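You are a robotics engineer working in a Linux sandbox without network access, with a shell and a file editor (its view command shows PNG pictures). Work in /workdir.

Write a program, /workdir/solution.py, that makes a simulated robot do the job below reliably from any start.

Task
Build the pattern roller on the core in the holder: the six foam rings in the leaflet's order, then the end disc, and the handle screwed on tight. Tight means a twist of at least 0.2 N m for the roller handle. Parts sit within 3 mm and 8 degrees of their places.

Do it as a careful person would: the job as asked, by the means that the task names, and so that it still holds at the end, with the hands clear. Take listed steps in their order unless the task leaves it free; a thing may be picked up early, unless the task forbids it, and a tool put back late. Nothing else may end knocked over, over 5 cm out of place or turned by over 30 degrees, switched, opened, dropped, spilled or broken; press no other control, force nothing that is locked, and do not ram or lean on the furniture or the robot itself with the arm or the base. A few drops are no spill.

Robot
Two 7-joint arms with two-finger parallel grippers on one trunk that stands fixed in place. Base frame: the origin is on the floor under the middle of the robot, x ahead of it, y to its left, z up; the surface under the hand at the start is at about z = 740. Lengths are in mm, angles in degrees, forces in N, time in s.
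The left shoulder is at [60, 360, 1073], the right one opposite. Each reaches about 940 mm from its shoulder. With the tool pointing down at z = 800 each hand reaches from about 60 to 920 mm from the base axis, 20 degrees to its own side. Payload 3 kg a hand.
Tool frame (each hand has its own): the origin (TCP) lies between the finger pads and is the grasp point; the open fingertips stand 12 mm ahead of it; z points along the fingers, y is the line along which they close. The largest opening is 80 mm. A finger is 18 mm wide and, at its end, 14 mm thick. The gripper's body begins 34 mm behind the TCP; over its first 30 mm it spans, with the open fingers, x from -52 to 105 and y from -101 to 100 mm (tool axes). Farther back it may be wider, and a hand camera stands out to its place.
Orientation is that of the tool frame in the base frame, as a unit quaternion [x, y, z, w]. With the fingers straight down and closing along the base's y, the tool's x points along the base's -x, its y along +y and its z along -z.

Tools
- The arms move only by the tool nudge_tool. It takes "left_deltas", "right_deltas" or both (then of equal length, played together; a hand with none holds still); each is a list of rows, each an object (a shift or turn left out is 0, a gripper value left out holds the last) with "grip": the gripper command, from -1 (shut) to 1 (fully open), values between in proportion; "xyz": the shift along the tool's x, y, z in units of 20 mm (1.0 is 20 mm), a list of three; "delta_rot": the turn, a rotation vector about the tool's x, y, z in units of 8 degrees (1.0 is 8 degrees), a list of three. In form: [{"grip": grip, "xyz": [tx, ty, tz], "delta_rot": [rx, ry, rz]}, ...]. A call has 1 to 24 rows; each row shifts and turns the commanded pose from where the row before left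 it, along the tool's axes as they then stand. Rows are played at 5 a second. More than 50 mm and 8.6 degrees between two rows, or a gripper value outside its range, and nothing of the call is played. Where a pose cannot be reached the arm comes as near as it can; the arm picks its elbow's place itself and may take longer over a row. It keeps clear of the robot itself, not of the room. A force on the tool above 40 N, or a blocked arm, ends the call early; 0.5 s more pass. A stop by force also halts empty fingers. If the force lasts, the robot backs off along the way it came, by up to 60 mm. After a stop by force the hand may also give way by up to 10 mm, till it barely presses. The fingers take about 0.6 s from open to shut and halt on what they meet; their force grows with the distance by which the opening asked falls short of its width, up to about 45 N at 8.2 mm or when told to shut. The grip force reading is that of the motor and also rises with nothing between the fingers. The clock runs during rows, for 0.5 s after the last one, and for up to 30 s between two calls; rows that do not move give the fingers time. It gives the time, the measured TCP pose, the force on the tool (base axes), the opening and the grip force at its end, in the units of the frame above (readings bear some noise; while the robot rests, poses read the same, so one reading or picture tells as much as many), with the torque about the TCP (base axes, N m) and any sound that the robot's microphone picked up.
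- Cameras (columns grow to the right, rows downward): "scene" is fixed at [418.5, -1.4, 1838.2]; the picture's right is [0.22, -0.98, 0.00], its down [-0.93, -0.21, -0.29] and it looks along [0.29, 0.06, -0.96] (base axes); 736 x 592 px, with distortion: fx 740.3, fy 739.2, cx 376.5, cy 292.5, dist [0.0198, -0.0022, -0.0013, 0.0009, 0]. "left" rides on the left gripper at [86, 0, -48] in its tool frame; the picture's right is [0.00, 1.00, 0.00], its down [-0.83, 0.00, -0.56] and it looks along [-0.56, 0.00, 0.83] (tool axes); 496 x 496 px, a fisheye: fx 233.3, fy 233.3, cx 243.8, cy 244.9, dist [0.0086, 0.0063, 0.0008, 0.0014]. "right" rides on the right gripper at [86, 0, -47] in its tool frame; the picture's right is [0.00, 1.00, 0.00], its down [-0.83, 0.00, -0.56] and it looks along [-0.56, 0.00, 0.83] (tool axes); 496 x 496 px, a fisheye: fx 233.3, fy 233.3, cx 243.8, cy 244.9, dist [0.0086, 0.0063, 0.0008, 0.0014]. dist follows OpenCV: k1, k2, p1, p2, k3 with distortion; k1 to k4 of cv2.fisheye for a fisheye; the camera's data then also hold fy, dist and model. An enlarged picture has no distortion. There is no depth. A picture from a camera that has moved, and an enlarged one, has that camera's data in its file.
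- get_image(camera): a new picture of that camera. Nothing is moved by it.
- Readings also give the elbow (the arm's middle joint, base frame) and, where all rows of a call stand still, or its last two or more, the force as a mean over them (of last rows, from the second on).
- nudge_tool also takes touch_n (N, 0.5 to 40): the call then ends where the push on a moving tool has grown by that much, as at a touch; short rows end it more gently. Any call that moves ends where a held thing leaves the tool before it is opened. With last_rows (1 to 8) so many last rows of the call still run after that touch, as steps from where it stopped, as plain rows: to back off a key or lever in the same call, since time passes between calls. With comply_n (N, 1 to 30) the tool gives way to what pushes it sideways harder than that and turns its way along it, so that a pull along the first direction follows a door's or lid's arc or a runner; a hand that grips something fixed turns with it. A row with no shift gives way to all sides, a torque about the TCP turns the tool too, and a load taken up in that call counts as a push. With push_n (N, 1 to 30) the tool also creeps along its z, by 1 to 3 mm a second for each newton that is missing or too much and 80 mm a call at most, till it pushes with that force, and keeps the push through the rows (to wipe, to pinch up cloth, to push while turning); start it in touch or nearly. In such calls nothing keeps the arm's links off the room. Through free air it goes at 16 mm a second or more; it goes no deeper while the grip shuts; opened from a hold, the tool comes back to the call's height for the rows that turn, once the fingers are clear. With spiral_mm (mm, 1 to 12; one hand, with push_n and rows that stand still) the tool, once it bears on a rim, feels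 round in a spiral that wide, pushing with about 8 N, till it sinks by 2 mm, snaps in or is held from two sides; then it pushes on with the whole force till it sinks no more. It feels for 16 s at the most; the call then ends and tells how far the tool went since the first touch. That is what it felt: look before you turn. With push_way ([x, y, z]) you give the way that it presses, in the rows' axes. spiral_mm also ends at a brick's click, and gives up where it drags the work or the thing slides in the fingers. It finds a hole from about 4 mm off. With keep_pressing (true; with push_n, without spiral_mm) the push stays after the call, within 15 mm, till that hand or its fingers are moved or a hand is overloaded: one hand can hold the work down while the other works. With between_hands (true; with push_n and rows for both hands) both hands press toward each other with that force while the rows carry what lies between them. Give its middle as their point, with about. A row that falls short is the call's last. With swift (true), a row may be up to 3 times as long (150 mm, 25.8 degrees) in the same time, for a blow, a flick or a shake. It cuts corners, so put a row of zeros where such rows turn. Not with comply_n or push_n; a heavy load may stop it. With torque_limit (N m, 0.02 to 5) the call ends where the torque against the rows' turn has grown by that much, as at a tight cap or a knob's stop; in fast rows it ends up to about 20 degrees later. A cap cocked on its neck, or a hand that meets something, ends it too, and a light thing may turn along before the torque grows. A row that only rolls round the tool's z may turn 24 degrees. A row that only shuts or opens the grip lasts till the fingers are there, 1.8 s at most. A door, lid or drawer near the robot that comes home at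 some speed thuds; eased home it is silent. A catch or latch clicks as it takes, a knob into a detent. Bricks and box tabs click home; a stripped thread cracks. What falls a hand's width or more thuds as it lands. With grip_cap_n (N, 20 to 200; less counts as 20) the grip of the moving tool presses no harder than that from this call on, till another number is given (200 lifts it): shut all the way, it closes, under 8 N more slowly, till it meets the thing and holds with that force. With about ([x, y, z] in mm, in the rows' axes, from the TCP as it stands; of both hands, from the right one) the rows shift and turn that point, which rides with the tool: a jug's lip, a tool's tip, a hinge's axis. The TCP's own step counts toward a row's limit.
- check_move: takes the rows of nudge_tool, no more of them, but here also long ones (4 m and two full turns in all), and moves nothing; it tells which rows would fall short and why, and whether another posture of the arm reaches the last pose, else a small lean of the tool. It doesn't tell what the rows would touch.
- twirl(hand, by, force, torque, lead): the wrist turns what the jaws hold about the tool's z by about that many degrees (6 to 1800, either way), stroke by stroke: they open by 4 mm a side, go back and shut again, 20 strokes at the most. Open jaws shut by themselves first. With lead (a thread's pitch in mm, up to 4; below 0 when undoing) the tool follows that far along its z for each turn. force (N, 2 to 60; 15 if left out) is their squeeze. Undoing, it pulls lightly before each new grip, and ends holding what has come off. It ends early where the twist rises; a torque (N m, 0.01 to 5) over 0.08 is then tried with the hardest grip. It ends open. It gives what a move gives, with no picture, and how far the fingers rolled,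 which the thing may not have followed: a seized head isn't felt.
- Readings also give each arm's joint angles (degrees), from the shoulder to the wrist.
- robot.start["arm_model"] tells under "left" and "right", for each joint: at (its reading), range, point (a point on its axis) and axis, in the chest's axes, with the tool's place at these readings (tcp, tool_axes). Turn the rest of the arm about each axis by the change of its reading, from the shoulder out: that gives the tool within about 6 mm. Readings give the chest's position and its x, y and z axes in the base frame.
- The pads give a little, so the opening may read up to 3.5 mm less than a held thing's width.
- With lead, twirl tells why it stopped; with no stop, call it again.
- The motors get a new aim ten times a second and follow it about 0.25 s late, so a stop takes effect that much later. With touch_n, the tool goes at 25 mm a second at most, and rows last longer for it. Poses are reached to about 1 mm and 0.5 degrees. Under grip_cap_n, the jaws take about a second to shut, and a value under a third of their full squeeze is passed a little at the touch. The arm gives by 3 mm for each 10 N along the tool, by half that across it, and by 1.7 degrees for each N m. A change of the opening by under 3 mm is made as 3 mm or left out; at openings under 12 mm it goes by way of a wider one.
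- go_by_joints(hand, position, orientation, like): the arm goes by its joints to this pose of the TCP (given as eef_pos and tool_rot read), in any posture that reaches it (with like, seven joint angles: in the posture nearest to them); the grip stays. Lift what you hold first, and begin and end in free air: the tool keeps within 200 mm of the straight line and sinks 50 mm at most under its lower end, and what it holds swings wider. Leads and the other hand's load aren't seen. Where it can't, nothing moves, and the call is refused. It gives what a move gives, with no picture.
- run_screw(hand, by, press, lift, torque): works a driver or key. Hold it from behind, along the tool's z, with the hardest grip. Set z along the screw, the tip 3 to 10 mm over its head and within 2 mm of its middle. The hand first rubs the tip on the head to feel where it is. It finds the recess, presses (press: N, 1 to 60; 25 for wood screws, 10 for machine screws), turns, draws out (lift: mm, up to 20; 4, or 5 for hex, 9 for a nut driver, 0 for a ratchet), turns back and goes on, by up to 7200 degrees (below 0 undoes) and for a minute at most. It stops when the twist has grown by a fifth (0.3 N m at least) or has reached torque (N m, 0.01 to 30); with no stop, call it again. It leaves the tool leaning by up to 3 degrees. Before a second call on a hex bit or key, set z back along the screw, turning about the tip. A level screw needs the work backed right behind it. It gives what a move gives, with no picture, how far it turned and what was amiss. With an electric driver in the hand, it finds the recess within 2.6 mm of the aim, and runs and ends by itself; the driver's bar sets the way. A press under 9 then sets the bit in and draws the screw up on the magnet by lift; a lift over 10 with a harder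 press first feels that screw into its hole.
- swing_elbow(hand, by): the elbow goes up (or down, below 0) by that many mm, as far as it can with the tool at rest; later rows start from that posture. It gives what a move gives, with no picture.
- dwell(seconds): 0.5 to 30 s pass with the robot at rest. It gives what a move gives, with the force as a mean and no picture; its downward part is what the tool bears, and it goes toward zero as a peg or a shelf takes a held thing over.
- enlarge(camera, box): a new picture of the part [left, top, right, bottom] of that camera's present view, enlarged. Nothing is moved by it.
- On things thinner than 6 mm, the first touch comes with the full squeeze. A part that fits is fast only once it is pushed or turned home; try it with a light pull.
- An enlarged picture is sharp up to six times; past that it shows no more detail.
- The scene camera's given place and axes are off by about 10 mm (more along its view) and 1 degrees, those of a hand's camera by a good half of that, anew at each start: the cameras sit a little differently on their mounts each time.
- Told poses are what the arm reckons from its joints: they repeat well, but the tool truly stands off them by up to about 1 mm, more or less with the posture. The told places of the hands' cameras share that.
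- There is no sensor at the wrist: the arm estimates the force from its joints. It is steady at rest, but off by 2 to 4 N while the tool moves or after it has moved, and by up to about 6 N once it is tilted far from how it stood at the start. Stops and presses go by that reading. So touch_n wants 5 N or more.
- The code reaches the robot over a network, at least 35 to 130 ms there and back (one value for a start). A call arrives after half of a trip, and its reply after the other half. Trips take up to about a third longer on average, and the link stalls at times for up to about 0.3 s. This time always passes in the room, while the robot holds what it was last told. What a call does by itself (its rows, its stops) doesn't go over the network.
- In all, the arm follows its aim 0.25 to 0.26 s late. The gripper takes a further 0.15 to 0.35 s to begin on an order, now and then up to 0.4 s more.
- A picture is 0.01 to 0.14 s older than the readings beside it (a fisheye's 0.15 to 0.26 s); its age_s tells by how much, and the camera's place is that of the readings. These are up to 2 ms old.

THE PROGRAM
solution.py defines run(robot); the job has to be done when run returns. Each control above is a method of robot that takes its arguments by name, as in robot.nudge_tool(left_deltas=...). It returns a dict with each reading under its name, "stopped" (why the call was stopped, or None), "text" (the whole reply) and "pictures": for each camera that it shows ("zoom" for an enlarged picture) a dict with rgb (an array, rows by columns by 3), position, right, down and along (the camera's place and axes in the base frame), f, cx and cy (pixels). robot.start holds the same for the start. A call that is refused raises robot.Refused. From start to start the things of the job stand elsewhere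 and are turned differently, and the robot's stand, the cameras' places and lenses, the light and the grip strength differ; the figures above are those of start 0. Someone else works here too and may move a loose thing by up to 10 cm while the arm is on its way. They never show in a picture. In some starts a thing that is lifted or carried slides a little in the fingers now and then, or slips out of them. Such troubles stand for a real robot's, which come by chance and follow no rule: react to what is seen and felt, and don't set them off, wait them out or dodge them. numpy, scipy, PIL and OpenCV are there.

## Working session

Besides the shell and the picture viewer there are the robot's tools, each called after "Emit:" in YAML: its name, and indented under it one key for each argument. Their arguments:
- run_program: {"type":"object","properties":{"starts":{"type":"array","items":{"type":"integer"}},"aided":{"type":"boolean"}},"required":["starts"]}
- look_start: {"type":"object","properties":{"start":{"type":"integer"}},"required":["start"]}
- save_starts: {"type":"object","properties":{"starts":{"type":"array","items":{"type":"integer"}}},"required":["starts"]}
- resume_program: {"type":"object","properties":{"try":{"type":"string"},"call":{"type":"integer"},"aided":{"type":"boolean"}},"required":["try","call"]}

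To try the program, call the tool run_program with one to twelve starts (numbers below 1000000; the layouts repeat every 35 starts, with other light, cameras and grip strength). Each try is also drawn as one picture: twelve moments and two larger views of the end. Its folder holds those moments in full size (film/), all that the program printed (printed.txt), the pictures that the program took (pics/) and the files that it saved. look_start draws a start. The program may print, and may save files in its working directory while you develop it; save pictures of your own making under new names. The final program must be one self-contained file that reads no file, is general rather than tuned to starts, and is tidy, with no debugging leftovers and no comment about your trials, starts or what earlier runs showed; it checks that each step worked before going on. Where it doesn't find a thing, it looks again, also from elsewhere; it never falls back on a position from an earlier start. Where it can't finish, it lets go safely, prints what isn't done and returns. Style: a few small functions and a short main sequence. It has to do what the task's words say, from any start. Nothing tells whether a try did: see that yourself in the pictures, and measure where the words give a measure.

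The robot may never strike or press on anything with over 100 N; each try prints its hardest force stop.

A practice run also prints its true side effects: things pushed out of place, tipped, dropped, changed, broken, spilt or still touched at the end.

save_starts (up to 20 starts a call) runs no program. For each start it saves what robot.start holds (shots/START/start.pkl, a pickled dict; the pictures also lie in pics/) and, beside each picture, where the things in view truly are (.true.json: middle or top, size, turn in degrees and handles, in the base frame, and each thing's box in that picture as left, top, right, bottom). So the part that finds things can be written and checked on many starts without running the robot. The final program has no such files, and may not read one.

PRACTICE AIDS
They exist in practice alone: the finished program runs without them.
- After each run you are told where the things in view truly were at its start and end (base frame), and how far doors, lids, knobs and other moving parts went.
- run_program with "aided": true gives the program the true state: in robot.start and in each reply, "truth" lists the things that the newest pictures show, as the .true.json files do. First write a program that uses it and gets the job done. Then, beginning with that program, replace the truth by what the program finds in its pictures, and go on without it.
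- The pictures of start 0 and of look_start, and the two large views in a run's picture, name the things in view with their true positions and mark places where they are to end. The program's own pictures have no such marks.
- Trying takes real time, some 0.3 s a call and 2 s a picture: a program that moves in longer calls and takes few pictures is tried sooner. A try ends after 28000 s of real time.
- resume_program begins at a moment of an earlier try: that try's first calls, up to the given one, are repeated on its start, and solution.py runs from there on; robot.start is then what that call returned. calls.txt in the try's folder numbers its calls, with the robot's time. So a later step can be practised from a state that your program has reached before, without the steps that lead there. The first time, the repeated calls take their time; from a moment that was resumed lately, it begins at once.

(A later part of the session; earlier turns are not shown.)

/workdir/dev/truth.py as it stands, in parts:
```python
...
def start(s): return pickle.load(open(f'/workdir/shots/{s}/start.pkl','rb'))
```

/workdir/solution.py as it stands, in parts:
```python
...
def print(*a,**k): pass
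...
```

Emit:
run_program:
  starts: [0,3,9,17,22,29]
  aided: true

```text
start 0: the program ran to its end; ended at 105 s after 84 calls; force stops 0; side effects: pr green is still touched; picture: runs/017_start0/film.png
truly, at the start (base frame, mm): dotted foam ring middle [734.0, -202.0, 749.0], turned -44.0 degrees; barred foam ring middle [712.0, 278.0, 749.0], turned -137.0 degrees; starred foam ring middle [814.0, 186.0, 749.0], turned -151.0 degrees; chequered foam ring middle [732.0, 393.0, 749.0], turned 155.0 degrees; speckled foam ring middle [654.0, 165.0, 749.0], turned -80.0 degrees; diamond foam ring middle [853.0, 46.0, 749.0], turned 41.0 degrees; end disc middle [683.0, -111.0, 745.0], turned 142.0 degrees; roller handle middle [625.0, 51.0, 753.0], turned -120.0 degrees; roller core middle [710.0, 50.0, 852.0], turned -90.0 degrees
truly, at the end (base frame, mm): dotted foam ring middle [710.0, 50.0, 837.0], turned -1.0 degrees; barred foam ring middle [710.0, 50.0, 855.0], turned 180.0 degrees; starred foam ring middle [710.0, 50.0, 873.0], turned -180.0 degrees; chequered foam ring middle [711.0, 49.0, 976.0], turned 179.0 degrees; speckled foam ring middle [654.0, 165.0, 749.0], turned -80.0 degrees; diamond foam ring middle [853.0, 46.0, 749.0], turned 41.0 degrees; end disc middle [683.0, -111.0, 745.0], turned 142.0 degrees; roller handle middle [625.0, 51.0, 753.0], turned -120.0 degrees; roller core middle [710.0, 50.0, 852.0], turned -90.0 degrees; pattern roller leaflet middle [1005.0, 323.0, 873.0], turned -92.0 degrees
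dotted 25.0 right [0. 0.] [44.  0.]
barred 24.0 left [15.  0.] [-28.   0.]
starred 21.0 left [-30. -15.] [-59. -15.]
chequered 25.0 left [0. 0.] [25.  0.]
lost None

start 3: the program ran to its end; ended at 177 s after 146 calls; force stops 0; side effects: none; picture: runs/017_start3/film.png
truly, at the start (base frame, mm): dotted foam ring middle [553.0, 168.0, 749.0], turned -175.0 degrees; barred foam ring middle [727.0, -22.0, 749.0], turned -150.0 degrees; starred foam ring middle [785.0, 67.0, 749.0], turned 27.0 degrees; chequered foam ring middle [745.0, 373.0, 749.0], turned 48.0 degrees; speckled foam ring middle [469.0, 140.0, 749.0], turned -35.0 degrees; diamond foam ring middle [632.0, -187.0, 749.0], turned 95.0 degrees; end disc middle [494.0, -115.0, 745.0], turned 100.0 degrees; roller handle middle [659.0, 259.0, 753.0], turned -98.0 degrees; roller core middle [660.0, 150.0, 852.0], turned -90.0 degrees
truly, at the end (base frame, mm): dotted foam ring middle [660.0, 150.0, 837.0], turned 180.0 degrees; barred foam ring middle [660.0, 150.0, 855.0], turned 180.0 degrees; starred foam ring middle [660.0, 150.0, 873.0], turned 0.0 degrees; chequered foam ring middle [660.0, 150.0, 891.0], turned 90.0 degrees; speckled foam ring middle [660.0, 150.0, 909.0], turned 0.0 degrees; diamond foam ring middle [660.0, 150.0, 927.0], turned 89.0 degrees; end disc middle [660.0, 150.0, 941.0], turned 90.0 degrees; roller handle middle [659.0, 259.0, 753.0], turned -98.0 degrees; roller core middle [660.0, 150.0, 852.0], turned -90.0 degrees
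dotted 25.0 left [0. 0.] [-5.  0.]
barred 25.0 left [0. 0.] [-30.   0.]
starred 15.0 left [-120.   28.] [-147.   28.]
chequered 25.0 left [0. 0.] [42.  0.]
speckled 25.0 left [0. 0.] [35.  0.]
diamond 22.0 left [  0. -15.] [ -5. -15.]
end disc 25.0 left [0. 0.] [-10.   0.]

start 9: the program ran to its end; ended at 191 s after 149 calls; force stops 0; side effects: none; picture: runs/017_start9/film.png
truly, at the start (base frame, mm): dotted foam ring middle [741.0, 91.0, 749.0], turned -102.0 degrees; barred foam ring middle [614.0, -126.0, 749.0], turned -130.0 degrees; starred foam ring middle [648.0, -210.0, 749.0], turned -173.0 degrees; chequered foam ring middle [796.0, -102.0, 749.0], turned -112.0 degrees; speckled foam ring middle [649.0, 106.0, 749.0], turned -161.0 degrees; diamond foam ring middle [921.0, -234.0, 749.0], turned -112.0 degrees; end disc middle [615.0, -311.0, 745.0], turned 81.0 degrees; roller handle middle [755.0, 221.0, 753.0], turned -165.0 degrees; roller core middle [710.0, 0.0, 852.0], turned -90.0 degrees
truly, at the end (base frame, mm): dotted foam ring middle [710.0, 0.0, 837.0], turned -90.0 degrees; barred foam ring middle [710.0, 0.0, 855.0], turned -90.0 degrees; starred foam ring middle [710.0, 0.0, 873.0], turned 180.0 degrees; chequered foam ring middle [710.0, 0.0, 891.0], turned -90.0 degrees; speckled foam ring middle [710.0, 0.0, 909.0], turned 180.0 degrees; diamond foam ring middle [710.0, 0.0, 927.0], turned -90.0 degrees; end disc middle [710.0, 0.0, 941.0], turned 90.0 degrees; roller handle middle [755.0, 221.0, 753.0], turned -165.0 degrees
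dotted 12.0 left [-90.   0.] [-78.   0.]
barred 24.0 left [-15.   0.] [25.  0.]
starred 25.0 right [15.  0.] [8. 0.]
chequered 17.0 right [ 60. -15.] [ 82. -15.]
speckled 24.0 left [-30.   0.] [-49.   0.]
diamond 13.0 right [180.  40.] [202.  40.]
end disc 25.0 right [0. 0.] [9. 0.]

start 17: the program ran to its end; ended at 174 s after 146 calls; force stops 0; side effects: none; picture: runs/017_start17/film.png
truly, at the start (base frame, mm): dotted foam ring middle [634.0, 142.0, 749.0], turned -78.0 degrees; barred foam ring middle [578.0, -101.0, 749.0], turned -157.0 degrees; starred foam ring middle [754.0, -95.0, 749.0], turned -44.0 degrees; chequered foam ring middle [720.0, -200.0, 749.0], turned -89.0 degrees; speckled foam ring middle [536.0, 96.0, 749.0], turned 154.0 degrees; diamond foam ring middle [835.0, 127.0, 749.0], turned 70.0 degrees; end disc middle [586.0, 14.0, 745.0], turned 171.0 degrees; roller handle middle [719.0, -346.0, 753.0], turned 57.0 degrees; pattern roller leaflet middle [370.0, -197.0, 873.0], turned 90.0 degrees; roller core middle [690.0, 50.0, 852.0], turned 90.0 degrees
truly, at the end (base frame, mm): dotted foam ring middle [690.0, 50.0, 837.0], turned -90.0 degrees; barred foam ring middle [690.0, 50.0, 855.0], turned 180.0 degrees; starred foam ring middle [690.0, 50.0, 873.0], turned 0.0 degrees; chequered foam ring middle [690.0, 50.0, 891.0], turned -90.0 degrees; speckled foam ring middle [690.0, 50.0, 909.0], turned 180.0 degrees; diamond foam ring middle [690.0, 50.0, 927.0], turned 90.0 degrees; end disc middle [690.0, 51.0, 941.0], turned -179.0 degrees; roller handle middle [719.0, -346.0, 753.0], turned 57.0 degrees; pattern roller leaflet middle [370.0, -197.0, 873.0], turned 90.0 degrees
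dotted 24.0 left [-45.   0.] [-57.   0.]
barred 24.0 right [-30.   0.] [-53.   0.]
starred 24.0 right [15.  0.] [59.  0.]
chequered 25.0 right [0. 0.] [-1.  0.]
speckled 22.0 left [0. 0.] [26.  0.]
diamond 4.0 left [-75. -28.] [-55. -28.]
end disc 25.0 left [0. 0.] [9. 0.]

start 22: the program ran to its end; ended at 102 s after 84 calls; force stops 0; side effects: pr green is still touched; picture: runs/017_start22/film.png
truly, at the start (base frame, mm): dotted foam ring middle [511.0, -47.0, 749.0], turned -131.0 degrees; barred foam ring middle [805.0, 210.0, 749.0], turned 137.0 degrees; starred foam ring middle [462.0, 151.0, 749.0], turned 143.0 degrees; chequered foam ring middle [610.0, 476.0, 749.0], turned 93.0 degrees; speckled foam ring middle [555.0, 166.0, 749.0], turned -134.0 degrees; diamond foam ring middle [696.0, 79.0, 749.0], turned 131.0 degrees; end disc middle [893.0, 142.0, 745.0], turned -107.0 degrees; roller handle middle [664.0, 359.0, 753.0], turned 95.0 degrees; roller core middle [660.0, 200.0, 852.0], turned -90.0 degrees
truly, at the end (base frame, mm): dotted foam ring middle [660.0, 200.0, 837.0], turned -90.0 degrees; barred foam ring middle [660.0, 200.0, 855.0], turned 90.0 degrees; starred foam ring middle [660.0, 200.0, 873.0], turned 179.0 degrees; chequered foam ring middle [660.0, 201.0, 976.0], turned 90.0 degrees; speckled foam ring middle [555.0, 166.0, 749.0], turned -134.0 degrees; diamond foam ring middle [696.0, 79.0, 749.0], turned 131.0 degrees; end disc middle [893.0, 142.0, 745.0], turned -107.0 degrees; roller handle middle [664.0, 359.0, 753.0], turned 95.0 degrees; roller core middle [660.0, 200.0, 852.0], turned -90.0 degrees; pattern roller leaflet middle [985.0, 432.0, 873.0], turned -90.0 degrees
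dotted 25.0 left [0. 0.] [41.  0.]
barred -3.0 left [75. 40.] [28. 40.]
starred 25.0 left [0. 0.] [37.  0.]
chequered 25.0 left [0. 0.] [-3.  0.]
lost None

start 29: the program crashed; ended at 133 s after 110 calls; force stops 0; side effects: none; picture: runs/017_start29/film.png
truly, at the start (base frame, mm): dotted foam ring middle [742.0, -41.0, 749.0], turned 121.0 degrees; barred foam ring middle [862.0, 311.0, 749.0], turned -15.0 degrees; starred foam ring middle [789.0, -172.0, 749.0], turned 177.0 degrees; chequered foam ring middle [684.0, 82.0, 749.0], turned -76.0 degrees; speckled foam ring middle [736.0, 336.0, 749.0], turned 145.0 degrees; diamond foam ring middle [840.0, 13.0, 749.0], turned 1.0 degrees; end disc middle [530.0, -80.0, 745.0], turned 133.0 degrees; roller handle middle [837.0, 211.0, 753.0], turned 11.0 degrees; roller core middle [760.0, 50.0, 852.0], turned -90.0 degrees
truly, at the end (base frame, mm): dotted foam ring middle [760.0, 50.0, 837.0], turned 90.0 degrees; barred foam ring middle [760.0, 50.0, 855.0], turned 0.0 degrees; starred foam ring middle [767.0, -269.0, 749.0], turned 176.0 degrees; chequered foam ring middle [760.0, 50.0, 873.0], turned -90.0 degrees; speckled foam ring middle [760.0, 50.0, 891.0], turned 180.0 degrees; diamond foam ring middle [840.0, 13.0, 749.0], turned 1.0 degrees; end disc middle [530.0, -80.0, 745.0], turned 133.0 degrees; roller handle middle [837.0, 211.0, 753.0], turned 11.0 degrees
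dotted 20.0 right [ 75. -15.] [ 44. -15.]
barred 21.0 left [ 30. -15.] [ 45. -15.]
starred 22.0 right [  0. -15.] [  3. -15.]
chequered 14.0 left [  0. -15.] [-14. -15.]
speckled 25.0 left [0. 0.] [35.  0.]
Traceback (most recent call last):
  File "solution.py", line 198, in run
    builtins.print(n,np.round(best[0]),best[1],best[2][3:],best[3][3:])
                                       ~~~~^^^
IndexError: tuple index out of range
```

```bash
cd /workdir; ls; echo ------; cat dev/m1.py
```

```text
dev
pics
runs
shots
solution.py
start0
tmp
------
import numpy as np, cv2, pickle
from scipy.spatial.transform import Rotation as Rot
UP = np.array([0., 0., 1.])
TABLE=740.; TRAVEL=1045.
SHOULDER={'left':np.array([60.,360.,1073.]),'right':np.array([60.,-360.,1073.])}
def axes(yaw, pitch=0.):
    return Rot.from_euler('ZY', [yaw, pitch + 180], degrees=True).as_matrix()
def unit(v): return v/np.linalg.norm(v)
class Arm:
    def __init__(s, robot, side):
        s.robot, s.side, s.reading = robot, side, robot.start
        s.p, s.R = s.measured()
        s.pose = np.r_[s.p, 0, 0]
    def read(s,name): return s.reading[f'{s.side}_{name}']
    def measured(s):
        return np.array(s.read('eef_pos'),float), Rot.from_quat(s.read('tool_rot')).as_matrix()
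    def rows(s, poses, step):
        rows, p, R, a = [], s.p, s.R, np.r_[s.p, s.pose[3:]]
        for b in poses:
            n = int(np.ceil(max(np.linalg.norm(b[:3]-a[:3])/step, np.hypot(*(b-a)[3:])/7.5, 1)))
            for q in np.linspace(a, b, n+1)[1:]:
                Q = axes(*q[3:])
                rows.append({'xyz': (R.T@(q[:3]-p)/20).tolist(), 'delta_rot': (Rot.from_matrix(R.T@Q).as_rotvec(degrees=True)/8).tolist()})
                p, R = q[:3], Q
            a = b
        return rows
    def move(s, *poses, step=45, **opt):
        poses=[np.array(p,float) for p in poses]
        rows = s.rows(poses, step)
        for i in range(0,len(rows),24):
            s.reading = s.robot.nudge_tool(**{s.side+'_deltas': rows[i:i+24]}, **opt)
            if s.reading['stopped']: break
        s.pose = poses[-1]
        p,R = s.measured()
        s.p, s.R = s.pose[:3], axes(*s.pose[3:])
        e, a = p-s.p, np.degrees(Rot.from_matrix(R.T@s.R).magnitude())
        print(s.side[0],'mv',s.pose.round(1).tolist(),'err',e.round(1).tolist(),'%.2f'%a,'F',s.read('contact_force'),'gap',s.read('finger_gap'),'t',s.reading['clock'],s.reading['stopped'] or '', s.extra())
        if s.reading['stopped'] or np.linalg.norm(e)>2.5 or a>1.5:
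            s.p,s.R=p,R
            return False
        return True
    def extra(s):
        return [l for l in s.reading['text'].split('\n') if not l.startswith(('left','right','chest','clock'))] or ''
    def jaws(s, gap, **opt):
        s.reading = s.robot.nudge_tool(**{s.side+'_deltas':[{'grip':gap/40-1}]},**opt)
        print(s.side[0],'jaws',gap,'->',s.read('finger_gap'),s.read('gripper_force'),'F',s.read('contact_force'),s.extra())
def project(pic,P):
    P=np.atleast_2d(P)-pic['position']
    c=np.stack([P@pic['right'],P@pic['down'],P@pic['along']],-1)
    m=pic.get('model')
    if m=='fisheye':
        r=np.hypot(c[:,0],c[:,1])+1e-9; t=np.arctan2(r,c[:,2]); k=pic['dist']
        td=t*(1+k[0]*t**2+k[1]*t**4+k[2]*t**6+k[3]*t**8)
        x,y=c[:,0]*td/r,c[:,1]*td/r
    else:
        x,y=c[:,0]/c[:,2],c[:,1]/c[:,2]
    return np.stack([pic['f']*x+pic['cx'],pic.get('fy',pic['f'])*y+pic['cy']],-1)
def look(arm,P,half):
    r=arm.robot.get_image(camera=arm.side); pic=r['pictures'][arm.side]
    u,v=project(pic,np.array(P,float))[0]
    arm.robot.enlarge(camera=arm.side,box=[int(max(0,u-half)),int(max(0,v-half)),int(min(495,u+half)),int(min(495,v+half))])
    return r
def tr(r,name):
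    for t in r['truth']:
        if name in t['name']: return t
def show(r,name):
    t=tr(r,name); print('   TRUE',name,t and (t['centre'],t['yaw'],t['tilt']))
```

```bash
cd /workdir; cat dev/p1.py; echo -------; sed -n '/^HOME/,$p' dev/aid.py; echo ------; cat dev/truth.py dev/tile.py; ls dev runs
```

```text
from scipy.spatial.distance import cdist
def spheres(radius, origin, *edges):
    points = np.array([origin], float)
    for edge in np.array(edges, float):
        steps = np.linspace(0, 1, 2 + int(np.linalg.norm(edge) / radius))
        points = (points[:, None] + steps[:, None] * edge).reshape(-1, 3)
    return np.c_[points, np.full(len(points), radius)]
def placed(balls, origin, R):
    return np.c_[balls[:, :3] @ R.T + origin, balls[:, 3]]
HAND = np.vstack([spheres(23, (0,-82,-54), (0,164,0), (0,0,-36)), spheres(21, (-36,0,-57), (0,0,-14)),
                  spheres(22, (94,0,-65), (-64,0,-28)), spheres(48, (0,0,-128), (0,0,-125)),
                  spheres(27, (-18,-67,-130), (36,0,0), (0,134,0))])
def arm_shape(side, pose):
    R, S = axes(*pose[3:]), SHOULDER[side]
    top = pose[:3] - 207*R[:,2]
    level = unit((top - S)*[1,1,0]); ahead = level - .35*UP
    wrist = top - 88*unit(ahead - ahead@R[:,2]*R[:,2])
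    span = np.linalg.norm(wrist-S); line=(wrist-S)/span
    along = min((span**2+327**2-393**2)/(2*span),327)
    elbow = S+along*line+np.sqrt(327**2-along**2)*unit(UP-line[2]*line)
    inward = np.cross(level,UP)*np.sign(S[1])
    twist = (pose[3]-np.degrees(np.arctan2(level[1],level[0])))*np.sign(S[1])
    balls=np.vstack([placed(HAND,pose[:3],R), spheres(57,wrist,75*inward), spheres(57,wrist+60*inward,elbow-wrist-60*inward)])
    return balls, min(714-span, twist+200, 110-twist)
def room(side, pose, gap, obstacles):
    least=25
    fingers=np.vstack([spheres(9,(0,s*(gap/2+7),5),(0,s*12,-36)) for s in (-1,1)])
    for z in np.linspace(pose[2],TRAVEL,4):
        q=np.r_[pose[:2],z,pose[3:]]
        balls,slack=arm_shape(side,q)
        least=min(least,3*slack,(balls[:,2]-balls[:,3]).min()-TABLE+8)
        if least<0: break
        balls=np.vstack([balls,placed(fingers,q[:3],axes(*q[3:]))])
        least=min(least,(cdist(balls[:,:3],obstacles[:,:3])-balls[:,3:]-obstacles[:,3]).min())
    return least
def turn(yaw): return Rot.from_euler('z',yaw,degrees=True).as_matrix()
CORE=np.vstack([spheres(27,(0,0,800),(0,0,135)),spheres(35,(0,0,745),(0,0,25)),spheres(8,(-34,-44,742),(68,0,0),(0,88,0))])
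LEAFLET=np.vstack([spheres(20,(12,-200,745),(128,0,250),(0,400,0))])
def hand_pose(centre,yaw,pitch,hold): return np.r_[centre-axes(yaw,pitch)@hold,yaw,pitch]
def hold_for(height,pitch,along=0):
    a=np.radians(pitch)
    rise=max(9*np.cos(a)+9*abs(np.sin(a))+2-height/2,0)
    return np.array([0,0,3.])+axes(0,pitch).T@[along,0,-rise]
-------
HOME={'left':[450,400,1130,-20,0],'right':[450,-400,1130,20,0]}
def above(q,z=TRAVEL): return np.r_[q[:2],z,q[3:]]
def stack(arms,n):
    t=get(n); h=t['size'][2]; c=np.array(t['centre']); ob=obstacles(n); core=np.array([*get('core')['centre'][:2],927 if h>12 else 941.])
    best=(-99,)
    for side in arms:
        for g in (0,-15,-28,15,28,40):
            hold=hold_for(h,g)
            for yaw in range(-195,240,15):
                q=hand_pose(c,yaw,g,hold); r=room(side,q,70,ob)
                s=r-abs(g)*.2-abs(yaw)*.02
                if r<0 or s<best[0]: continue
                for y2 in (yaw-t['yaw'])%90+np.arange(-270,271,90):
                    q2=hand_pose(core,y2,g,hold); r2=room(side,q2,70,ob[len(CORE):])
                    s=min(r,r2)-abs(g)*.2-abs(yaw)*.02-abs(y2-yaw)*.005
                    if s>best[0]: best=(s,side,q,q2,r,r2)
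    print(n,best)
    _,side,q,q2,_,_=best; a=arms[side]
    a.move(above(q),above(q,q[2]+70)); a.jaws(70)
    show(look(a,c,60),n)
    a.move(q,step=20,touch_n=10); a.jaws(40)
    show(look(a,c,85),n)
    a.move(above(q),above(q2),above(q2,q2[2]+975-core[2]))
    show(look(a,a.p,85),n)
    a.move(q2,step=5,touch_n=10); a.jaws(70)
    a.move(above(q2)); show(look(a,[*core[:2],880],60),n)
    a.move(HOME[side]); upd(a.robot.get_image(camera=side))
def first(robot):
    arms={s:Arm(robot,s) for s in SHOULDER}; upd(robot.start)
    for s,a in arms.items():
        a.move(HOME[s]); upd(look(a,a.p,130))
    for n in NAMES: stack(arms,n)
    return arms
def travel(a,q,z=None):
    p0=np.r_[a.p[:2],max(a.p[2],TRAVEL),a.pose[3:]]; p1=above(q,max(q[2],TRAVEL))
    n=int(np.ceil(max(np.linalg.norm((p1-p0)[:3])/44,np.hypot(*(p1-p0)[3:])/7.4,1)))
    way=np.linspace(p0,p1,n+1)
    for w in way[1:-1]:
        for _ in range(40):
            if arm_shape(a.side,w)[1]>0: break
            w[:2]+=5*unit(SHOULDER[a.side][:2]-w[:2])
    return a.move(*way,q)
------
import json, pickle, numpy as np
def truth(s):
    T={}
    for c in ('scene','left','right'):
        for t in json.load(open(f'/workdir/shots/{s}/pics/000_{c}.true.json'))['things']: T[t['name']]=t
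    return T
def start(s): return pickle.load(open(f'/workdir/shots/{s}/start.pkl','rb'))
import sys, cv2, numpy as np
def tile(files,out,cols=4,size=496):
    ims=[]
    for f in files:
        im=cv2.imread(f); h,w=im.shape[:2]; k=size/max(h,w)
        im=cv2.resize(im,(int(w*k),int(h*k)),interpolation=cv2.INTER_AREA if k<1 else cv2.INTER_CUBIC)
        c=np.zeros((size,size,3),np.uint8); c[:im.shape[0],:im.shape[1]]=im
        cv2.putText(c,f.split('/')[-1][:-4],(3,14),0,0.45,(0,255,255),1)
        ims.append(c)
    while len(ims)%cols: ims.append(ims[0]*0)
    cv2.imwrite(out,np.vstack([np.hstack(ims[i:i+cols]) for i in range(0,len(ims),cols)]))
if __name__=='__main__':
    tile(sys.argv[4:],sys.argv[1],int(sys.argv[2]),int(sys.argv[3]))
dev:
aid.py
base0.py
m1.py
p1.py
tile.py
truth.py

runs:
002_start1
004_start0
005_start0
006_start1
007_start26
008_start1
009_start1
010_start1
011_start1
012_start1
013_start1
014_start1
015_start1
015_start13
015_start2
016_start1
016_start2
016_start7
017_start0
017_start17
017_start22
017_start29
017_start3
017_start9
```

```bash
cd /workdir; cat solution.py | tail -50; python3 - <<'E'
import pickle
r=pickle.load(open('runs/017_start3/rec.pkl','rb'))
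for i,d in enumerate(r): print(i,d['side'],d['tag'],d['pose'].round(0) if hasattr(d['pose'],'round') else d['pose'],d['gap'],d['zoom']['rgb'].shape, round(d['zoom']['f']))
print(r[0]['pic'].keys(), r[0]['zoom'].keys()); print(r[0]['truth'][0])
E
```

```text
        for _ in range(40):
            if arm_shape(a.side,w)[1]>0: break
            w[:2]+=5*unit(SHOULDER[a.side][:2]-w[:2])
    return a.move(*way,q)
import builtins
def print(*a,**k): pass
REC=[]
def look(arm,P,half,tag=''):
    r=arm.robot.get_image(camera=arm.side); pic=r['pictures'][arm.side]
    u,v=project(pic,np.array(P,float))[0]
    z=arm.robot.enlarge(camera=arm.side,box=[int(max(0,u-half)),int(max(0,v-half)),int(min(495,u+half)),int(min(495,v+half))])
    REC.append(dict(side=arm.side,tag=tag or half,pose=arm.pose.copy(),tool=arm.measured(),gap=arm.read('finger_gap'),pic=pic,zoom=z['pictures']['zoom'],truth=r['truth'],at=np.array(P,float)))
    return r
def run(robot):
    arms={s:Arm(robot,s) for s in SHOULDER}; upd(robot.start)
    for s,a in arms.items(): a.move(HOME[s],HOME[s],HOME[s])
    for s,a in arms.items():
        upd(look(a,a.p,135,'fingers')); upd(robot.get_image(camera='scene'))
    c=np.array(get('core')['centre'])*[1,1,0]
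    s='left' if c[1]>=0 else 'right'; a=arms[s]
    look(a,c+[0,0,850],70,'corefar')
    for yaw in (-90,90):
        travel(a,np.r_[c[:2],1010,yaw,0]); a.move(a.pose,a.pose); look(a,c+[0,0,900],90,'core')
    travel(a,np.array(HOME[s],float))
    for n in NAMES:
        t=get(n); h=t['size'][2]; c=np.array(t['centre']); ob=obstacles(n); core=np.array([*get('core')['centre'][:2],927 if h>12 else 941.])
        best=(-99,)
        for side in arms:
            for g in (0,-15,-28,15,28,40):
                hold=hold_for(h,g)
                for yaw in range(-195,240,15):
                    q=hand_pose(c,yaw,g,hold); r=room(side,q,70,ob)
                    s=r-abs(g)*.2-abs(yaw)*.02
                    if r<0 or s<best[0]: continue
                    for y2 in (yaw-t['yaw'])%90+np.arange(-270,271,90):
                        q2=hand_pose(core,y2,g,hold); r2=room(side,q2,70,ob[len(CORE):])
                        s=min(r,r2)-abs(g)*.2-abs(yaw)*.02-abs(y2-yaw)*.005
                        if s>best[0]: best=(s,side,q,q2,r,r2)
        builtins.print(n,np.round(best[0]),best[1],best[2][3:],best[3][3:])
        _,side,q,q2,_,_=best; a=arms[side]
        look(a,c,42,'far '+n)
        travel(a,above(q,q[2]+60)); a.jaws(70)
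        r=look(a,c,70,'table '+n)
        q[:2]+=np.array(tr(r,n)['centre'][:2])-c[:2]
        a.move(above(q,q[2]+60)); a.move(q,step=20,touch_n=10); a.jaws(0)
        if not travel(a,above(q2,q2[2]+975-core[2])): builtins.print('lost',a.reading['stopped']); break
        a.move(a.pose); look(a,a.p,100,'held '+n)
        a.move(q2,step=5,touch_n=10); a.jaws(70)
        travel(a,np.array(HOME[side],float)); upd(look(a,[*core[:2],880],42,'stack '+n))
    pickle.dump(REC,open('rec.pkl','wb'))
0 left fingers [ 450.  400. 1130.  -20.    0.] 80.0 (496, 496, 3) 116
1 right fingers [ 450. -400. 1130.   20.    0.] 80.0 (496, 496, 3) 116
2 left corefar [ 450.  400. 1130.  -20.    0.] 80.0 (496, 496, 3) 635
3 left core [ 660.  150. 1010.  -90.    0.] 80.0 (496, 496, 3) 562
4 left core [ 660.  150. 1010.   90.    0.] 80.0 (496, 496, 3) 560
5 left far dotted [ 450.  400. 1130.  -20.    0.] 80.0 (496, 496, 3) 1171
6 left table dotted [553. 168. 814.   0.   0.] 70.0 (496, 496, 3) 768
7 left held dotted [660. 150. 980.  -5.   0.] 52.1 (496, 496, 3) 383
8 left stack dotted [ 450.  400. 1130.  -20.    0.] 70.1 (496, 496, 3) 1082
9 left far barred [ 450.  400. 1130.  -20.    0.] 70.1 (496, 496, 3) 995
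10 left table barred [727. -22. 814.   0.   0.] 70.1 (496, 496, 3) 768
11 left held barred [660. 150. 980. -30.   0.] 52.1 (496, 496, 3) 379
12 left stack barred [ 450.  400. 1130.  -20.    0.] 70.1 (496, 496, 3) 1087
13 left far starred [ 450.  400. 1130.  -20.    0.] 70.1 (496, 496, 3) 1139
14 left table starred [ 784.   66.  817. -120.   28.] 70.1 (496, 496, 3) 726
15 left held starred [ 659.  149.  983. -147.   28.] 52.2 (496, 496, 3) 379
16 left stack starred [ 450.  400. 1130.  -20.    0.] 70.2 (496, 496, 3) 1087
17 left far chequered [ 450.  400. 1130.  -20.    0.] 70.2 (496, 496, 3) 1301
18 left table chequered [745. 373. 814.   0.   0.] 70.2 (496, 496, 3) 767
19 left held chequered [660. 150. 980.  42.   0.] 52.5 (496, 496, 3) 378
20 left stack chequered [ 450.  400. 1130.  -20.    0.] 70.5 (496, 496, 3) 1084
21 left far speckled [ 450.  400. 1130.  -20.    0.] 70.5 (496, 496, 3) 1006
22 left table speckled [469. 140. 814.   0.   0.] 70.5 (496, 496, 3) 767
23 left held speckled [660. 150. 980.  35.   0.] 52.2 (496, 496, 3) 377
24 left stack speckled [ 450.  400. 1130.  -20.    0.] 70.2 (496, 496, 3) 1087
25 left far diamond [ 450.  400. 1130.  -20.    0.] 70.2 (496, 496, 3) 749
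26 left table diamond [ 631. -187.  816.    0.  -15.] 70.2 (496, 496, 3) 770
27 left held diamond [659. 150. 982.  -5. -15.] 52.1 (496, 496, 3) 375
28 left stack diamond [ 450.  400. 1130.  -20.    0.] 70.1 (496, 496, 3) 1088
29 left far end disc [ 450.  400. 1130.  -20.    0.] 70.1 (496, 496, 3) 739
30 left table end disc [ 494. -115.  814.    0.    0.] 70.1 (496, 496, 3) 772
31 left held end disc [660. 150. 984. -10.   0.] 45.8 (496, 496, 3) 378
32 left stack end disc [ 450.  400. 1130.  -20.    0.] 69.8 (496, 496, 3) 1082
dict_keys(['position', 'right', 'down', 'along', 'f', 'cx', 'cy', 'fy', 'dist', 'model', 'age_s', 'rgb']) dict_keys(['position', 'right', 'down', 'along', 'f', 'cx', 'cy', 'age_s', 'rgb'])
{'name': 'dotted foam ring', 'centre': [553.0, 168.0, 749.0], 'size': [53.0, 53.0, 18.0], 'yaw': -175.0, 'tilt': 0, 'foot_top_z': [740.0, 758.0]}
```

View /workdir/start0/pics/000_scene.png

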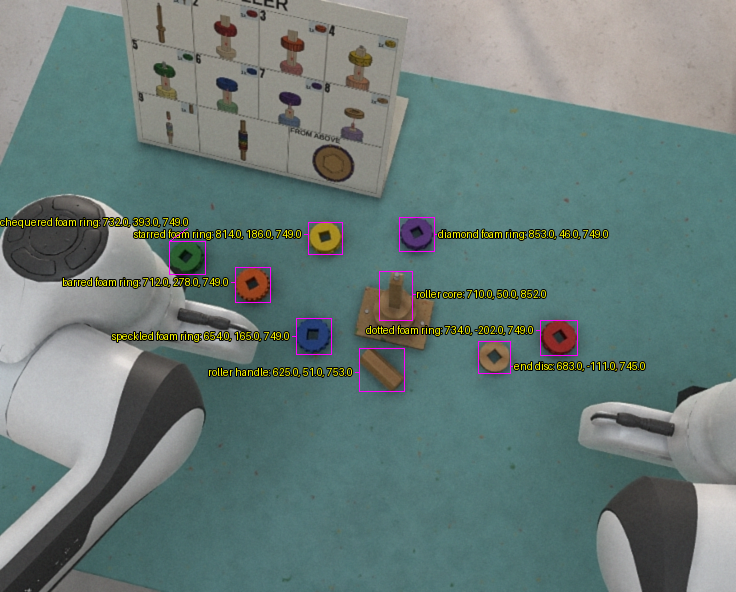

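```bash
cd /workdir; cat > dev/rec.py <<'E'
import pickle, numpy as np, cv2
def load(s,run='017'): return pickle.load(open(f'/workdir/runs/{run}_start{s}/rec.pkl','rb'))
def sheet(ims,out,cols=4,size=496,labels=None):
    o=[]
    for i,im in enumerate(ims):
        im=np.asarray(im)
        if im.ndim==2: im=np.dstack([im]*3)
        im=np.ascontiguousarray(im[...,::-1].astype(np.uint8)); h,w=im.shape[:2]; k=size/max(h,w)
        if k!=1: im=cv2.resize(im,(int(w*k),int(h*k)),interpolation=cv2.INTER_AREA if k<1 else cv2.INTER_CUBIC)
        c=np.zeros((size,size,3),np.uint8); c[:im.shape[0],:im.shape[1]]=im
        if labels: cv2.putText(c,str(labels[i]),(3,14),0,0.45,(0,255,255),1)
        o.append(c)
    while len(o)%cols: o.append(o[0]*0)
    cv2.imwrite(out,np.vstack([np.hstack(o[i:i+cols]) for i in range(0,len(o),cols)]))
E
python3 - <<'E'
import sys; sys.path.insert(0,'dev')
from rec import *
r=load(3)
sheet([r[0]['pic']['rgb'],r[1]['pic']['rgb'],r[0]['zoom']['rgb']]+[r[i]['zoom']['rgb'] for i in (2,3,4,5,6,7,14,15,31)],'tmp/a.png',4,480,['pic','pic','z']+[r[i]['tag'] for i in (2,3,4,5,6,7,14,15,31)])
E
```

```text
(no output)
```

View /workdir/tmp/a.png

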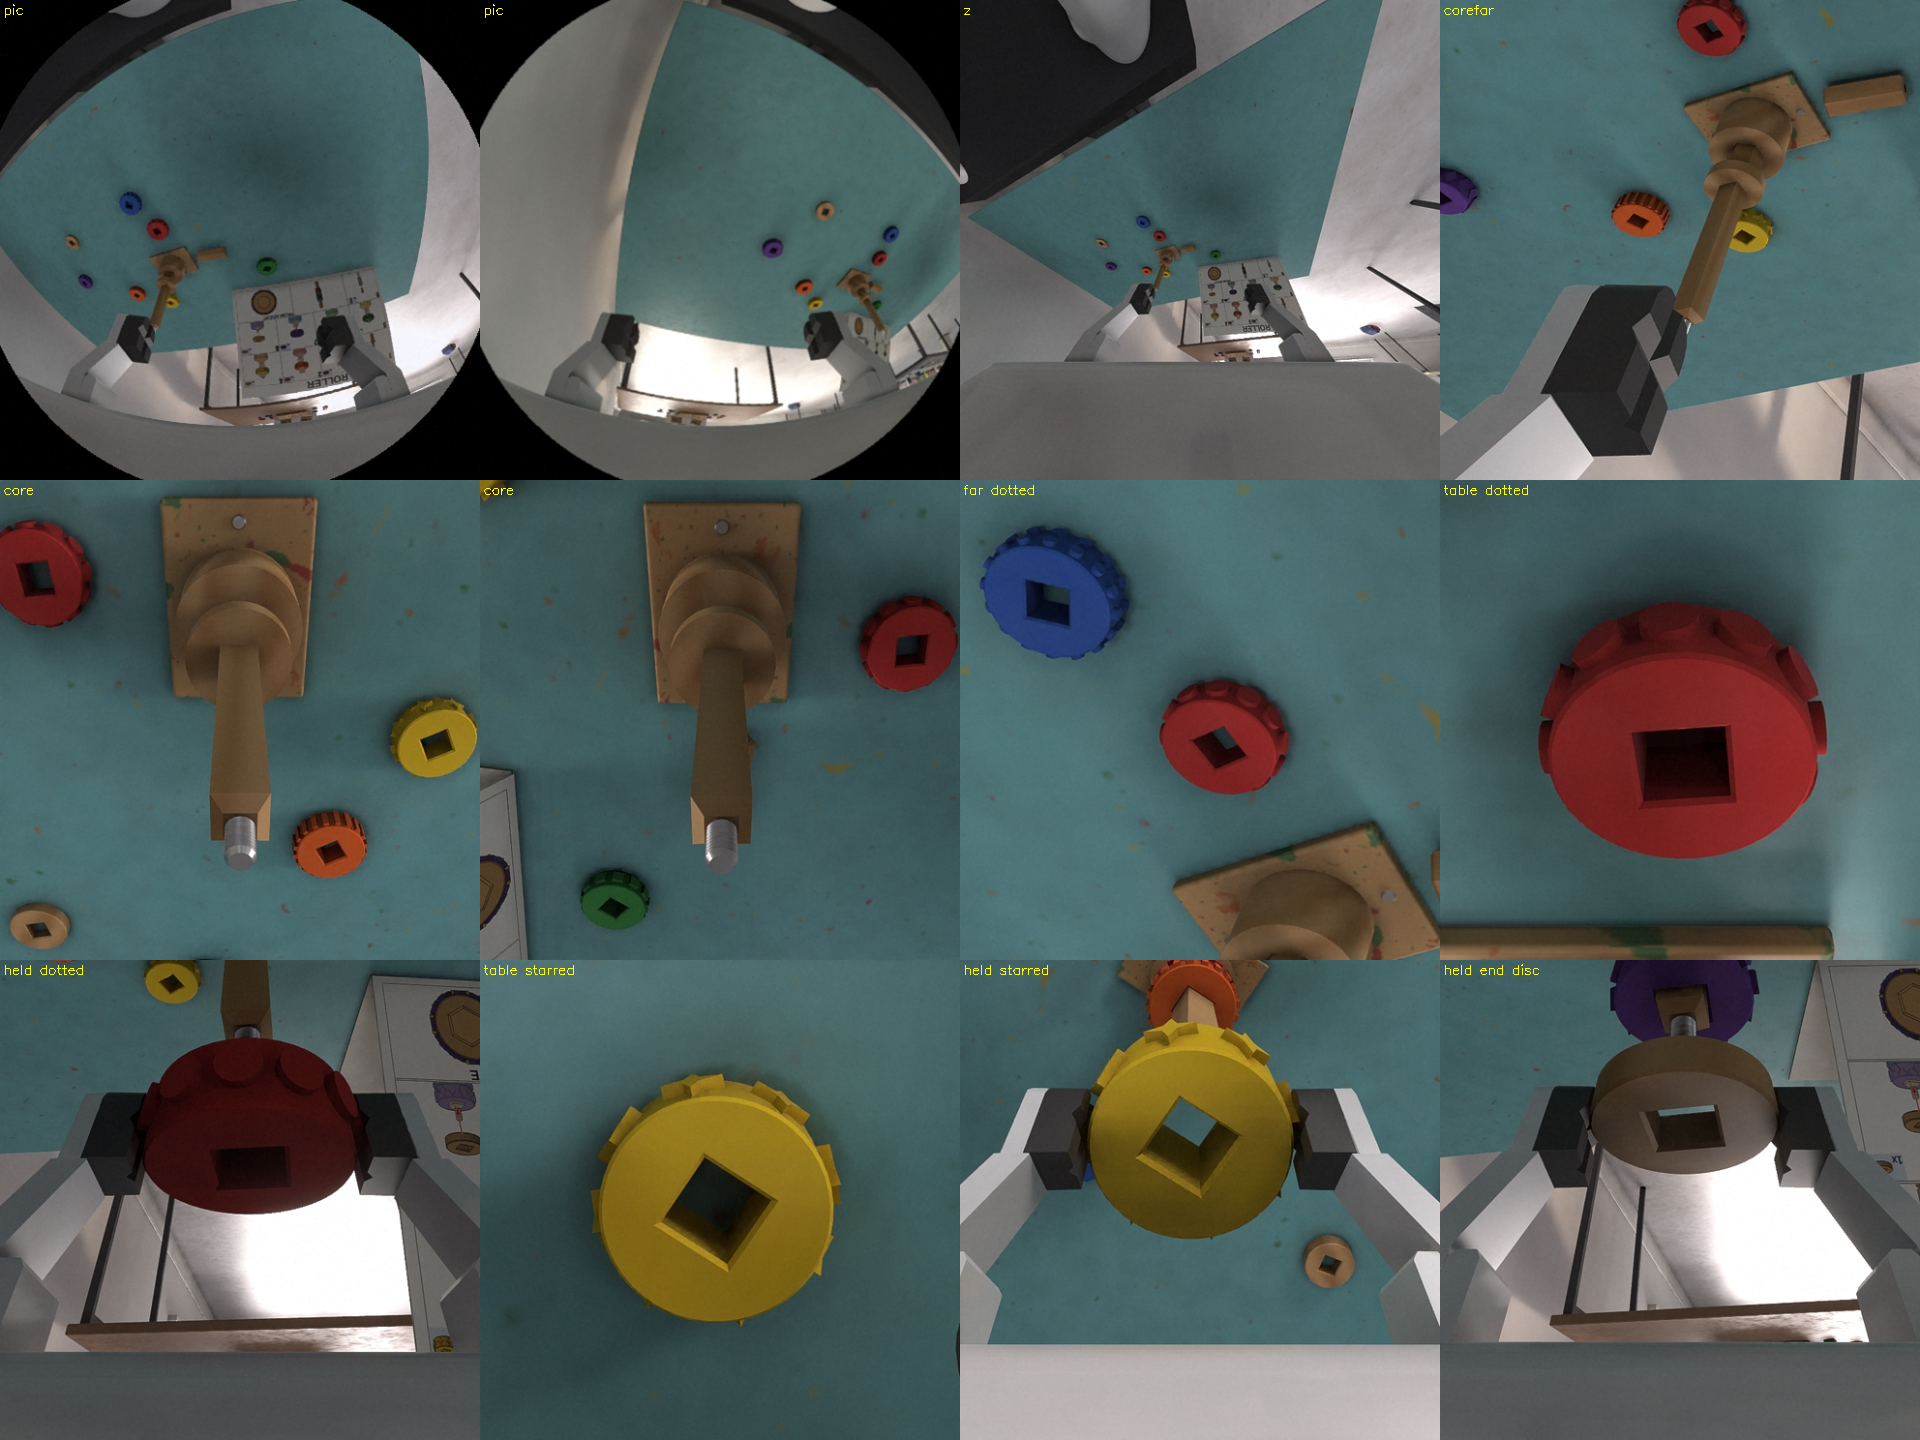

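```bash
cd /workdir; python3 - <<'E'
import sys; sys.path.insert(0,'dev')
from rec import *
from truth import *
ims=[];lab=[]
for s in (0,3,9,17,22,30):
    st=start(s)
    for c in ('left','right'):
        im=st['pictures'][c]['rgb'][290:430,80:420]
        ims.append(cv2.resize(im,None,fx=2.8,fy=2.8,interpolation=cv2.INTER_CUBIC))
o=np.vstack([np.hstack(ims[i:i+2]) for i in range(0,8,2)])
cv2.imwrite('tmp/a.png',o[...,::-1])
print(start(0).keys())
E
```

```text
dict_keys(['stopped', 'text', 'clock', 'left_eef_pos', 'left_tool_rot', 'left_contact_force', 'left_ft_torque', 'left_finger_gap', 'left_gripper_force', 'left_joint angles', 'left_elbow', 'right_eef_pos', 'right_tool_rot', 'right_contact_force', 'right_ft_torque', 'right_finger_gap', 'right_gripper_force', 'right_joint angles', 'right_elbow', 'chest position', 'chest axes', 'pictures', 'arm_model'])
```

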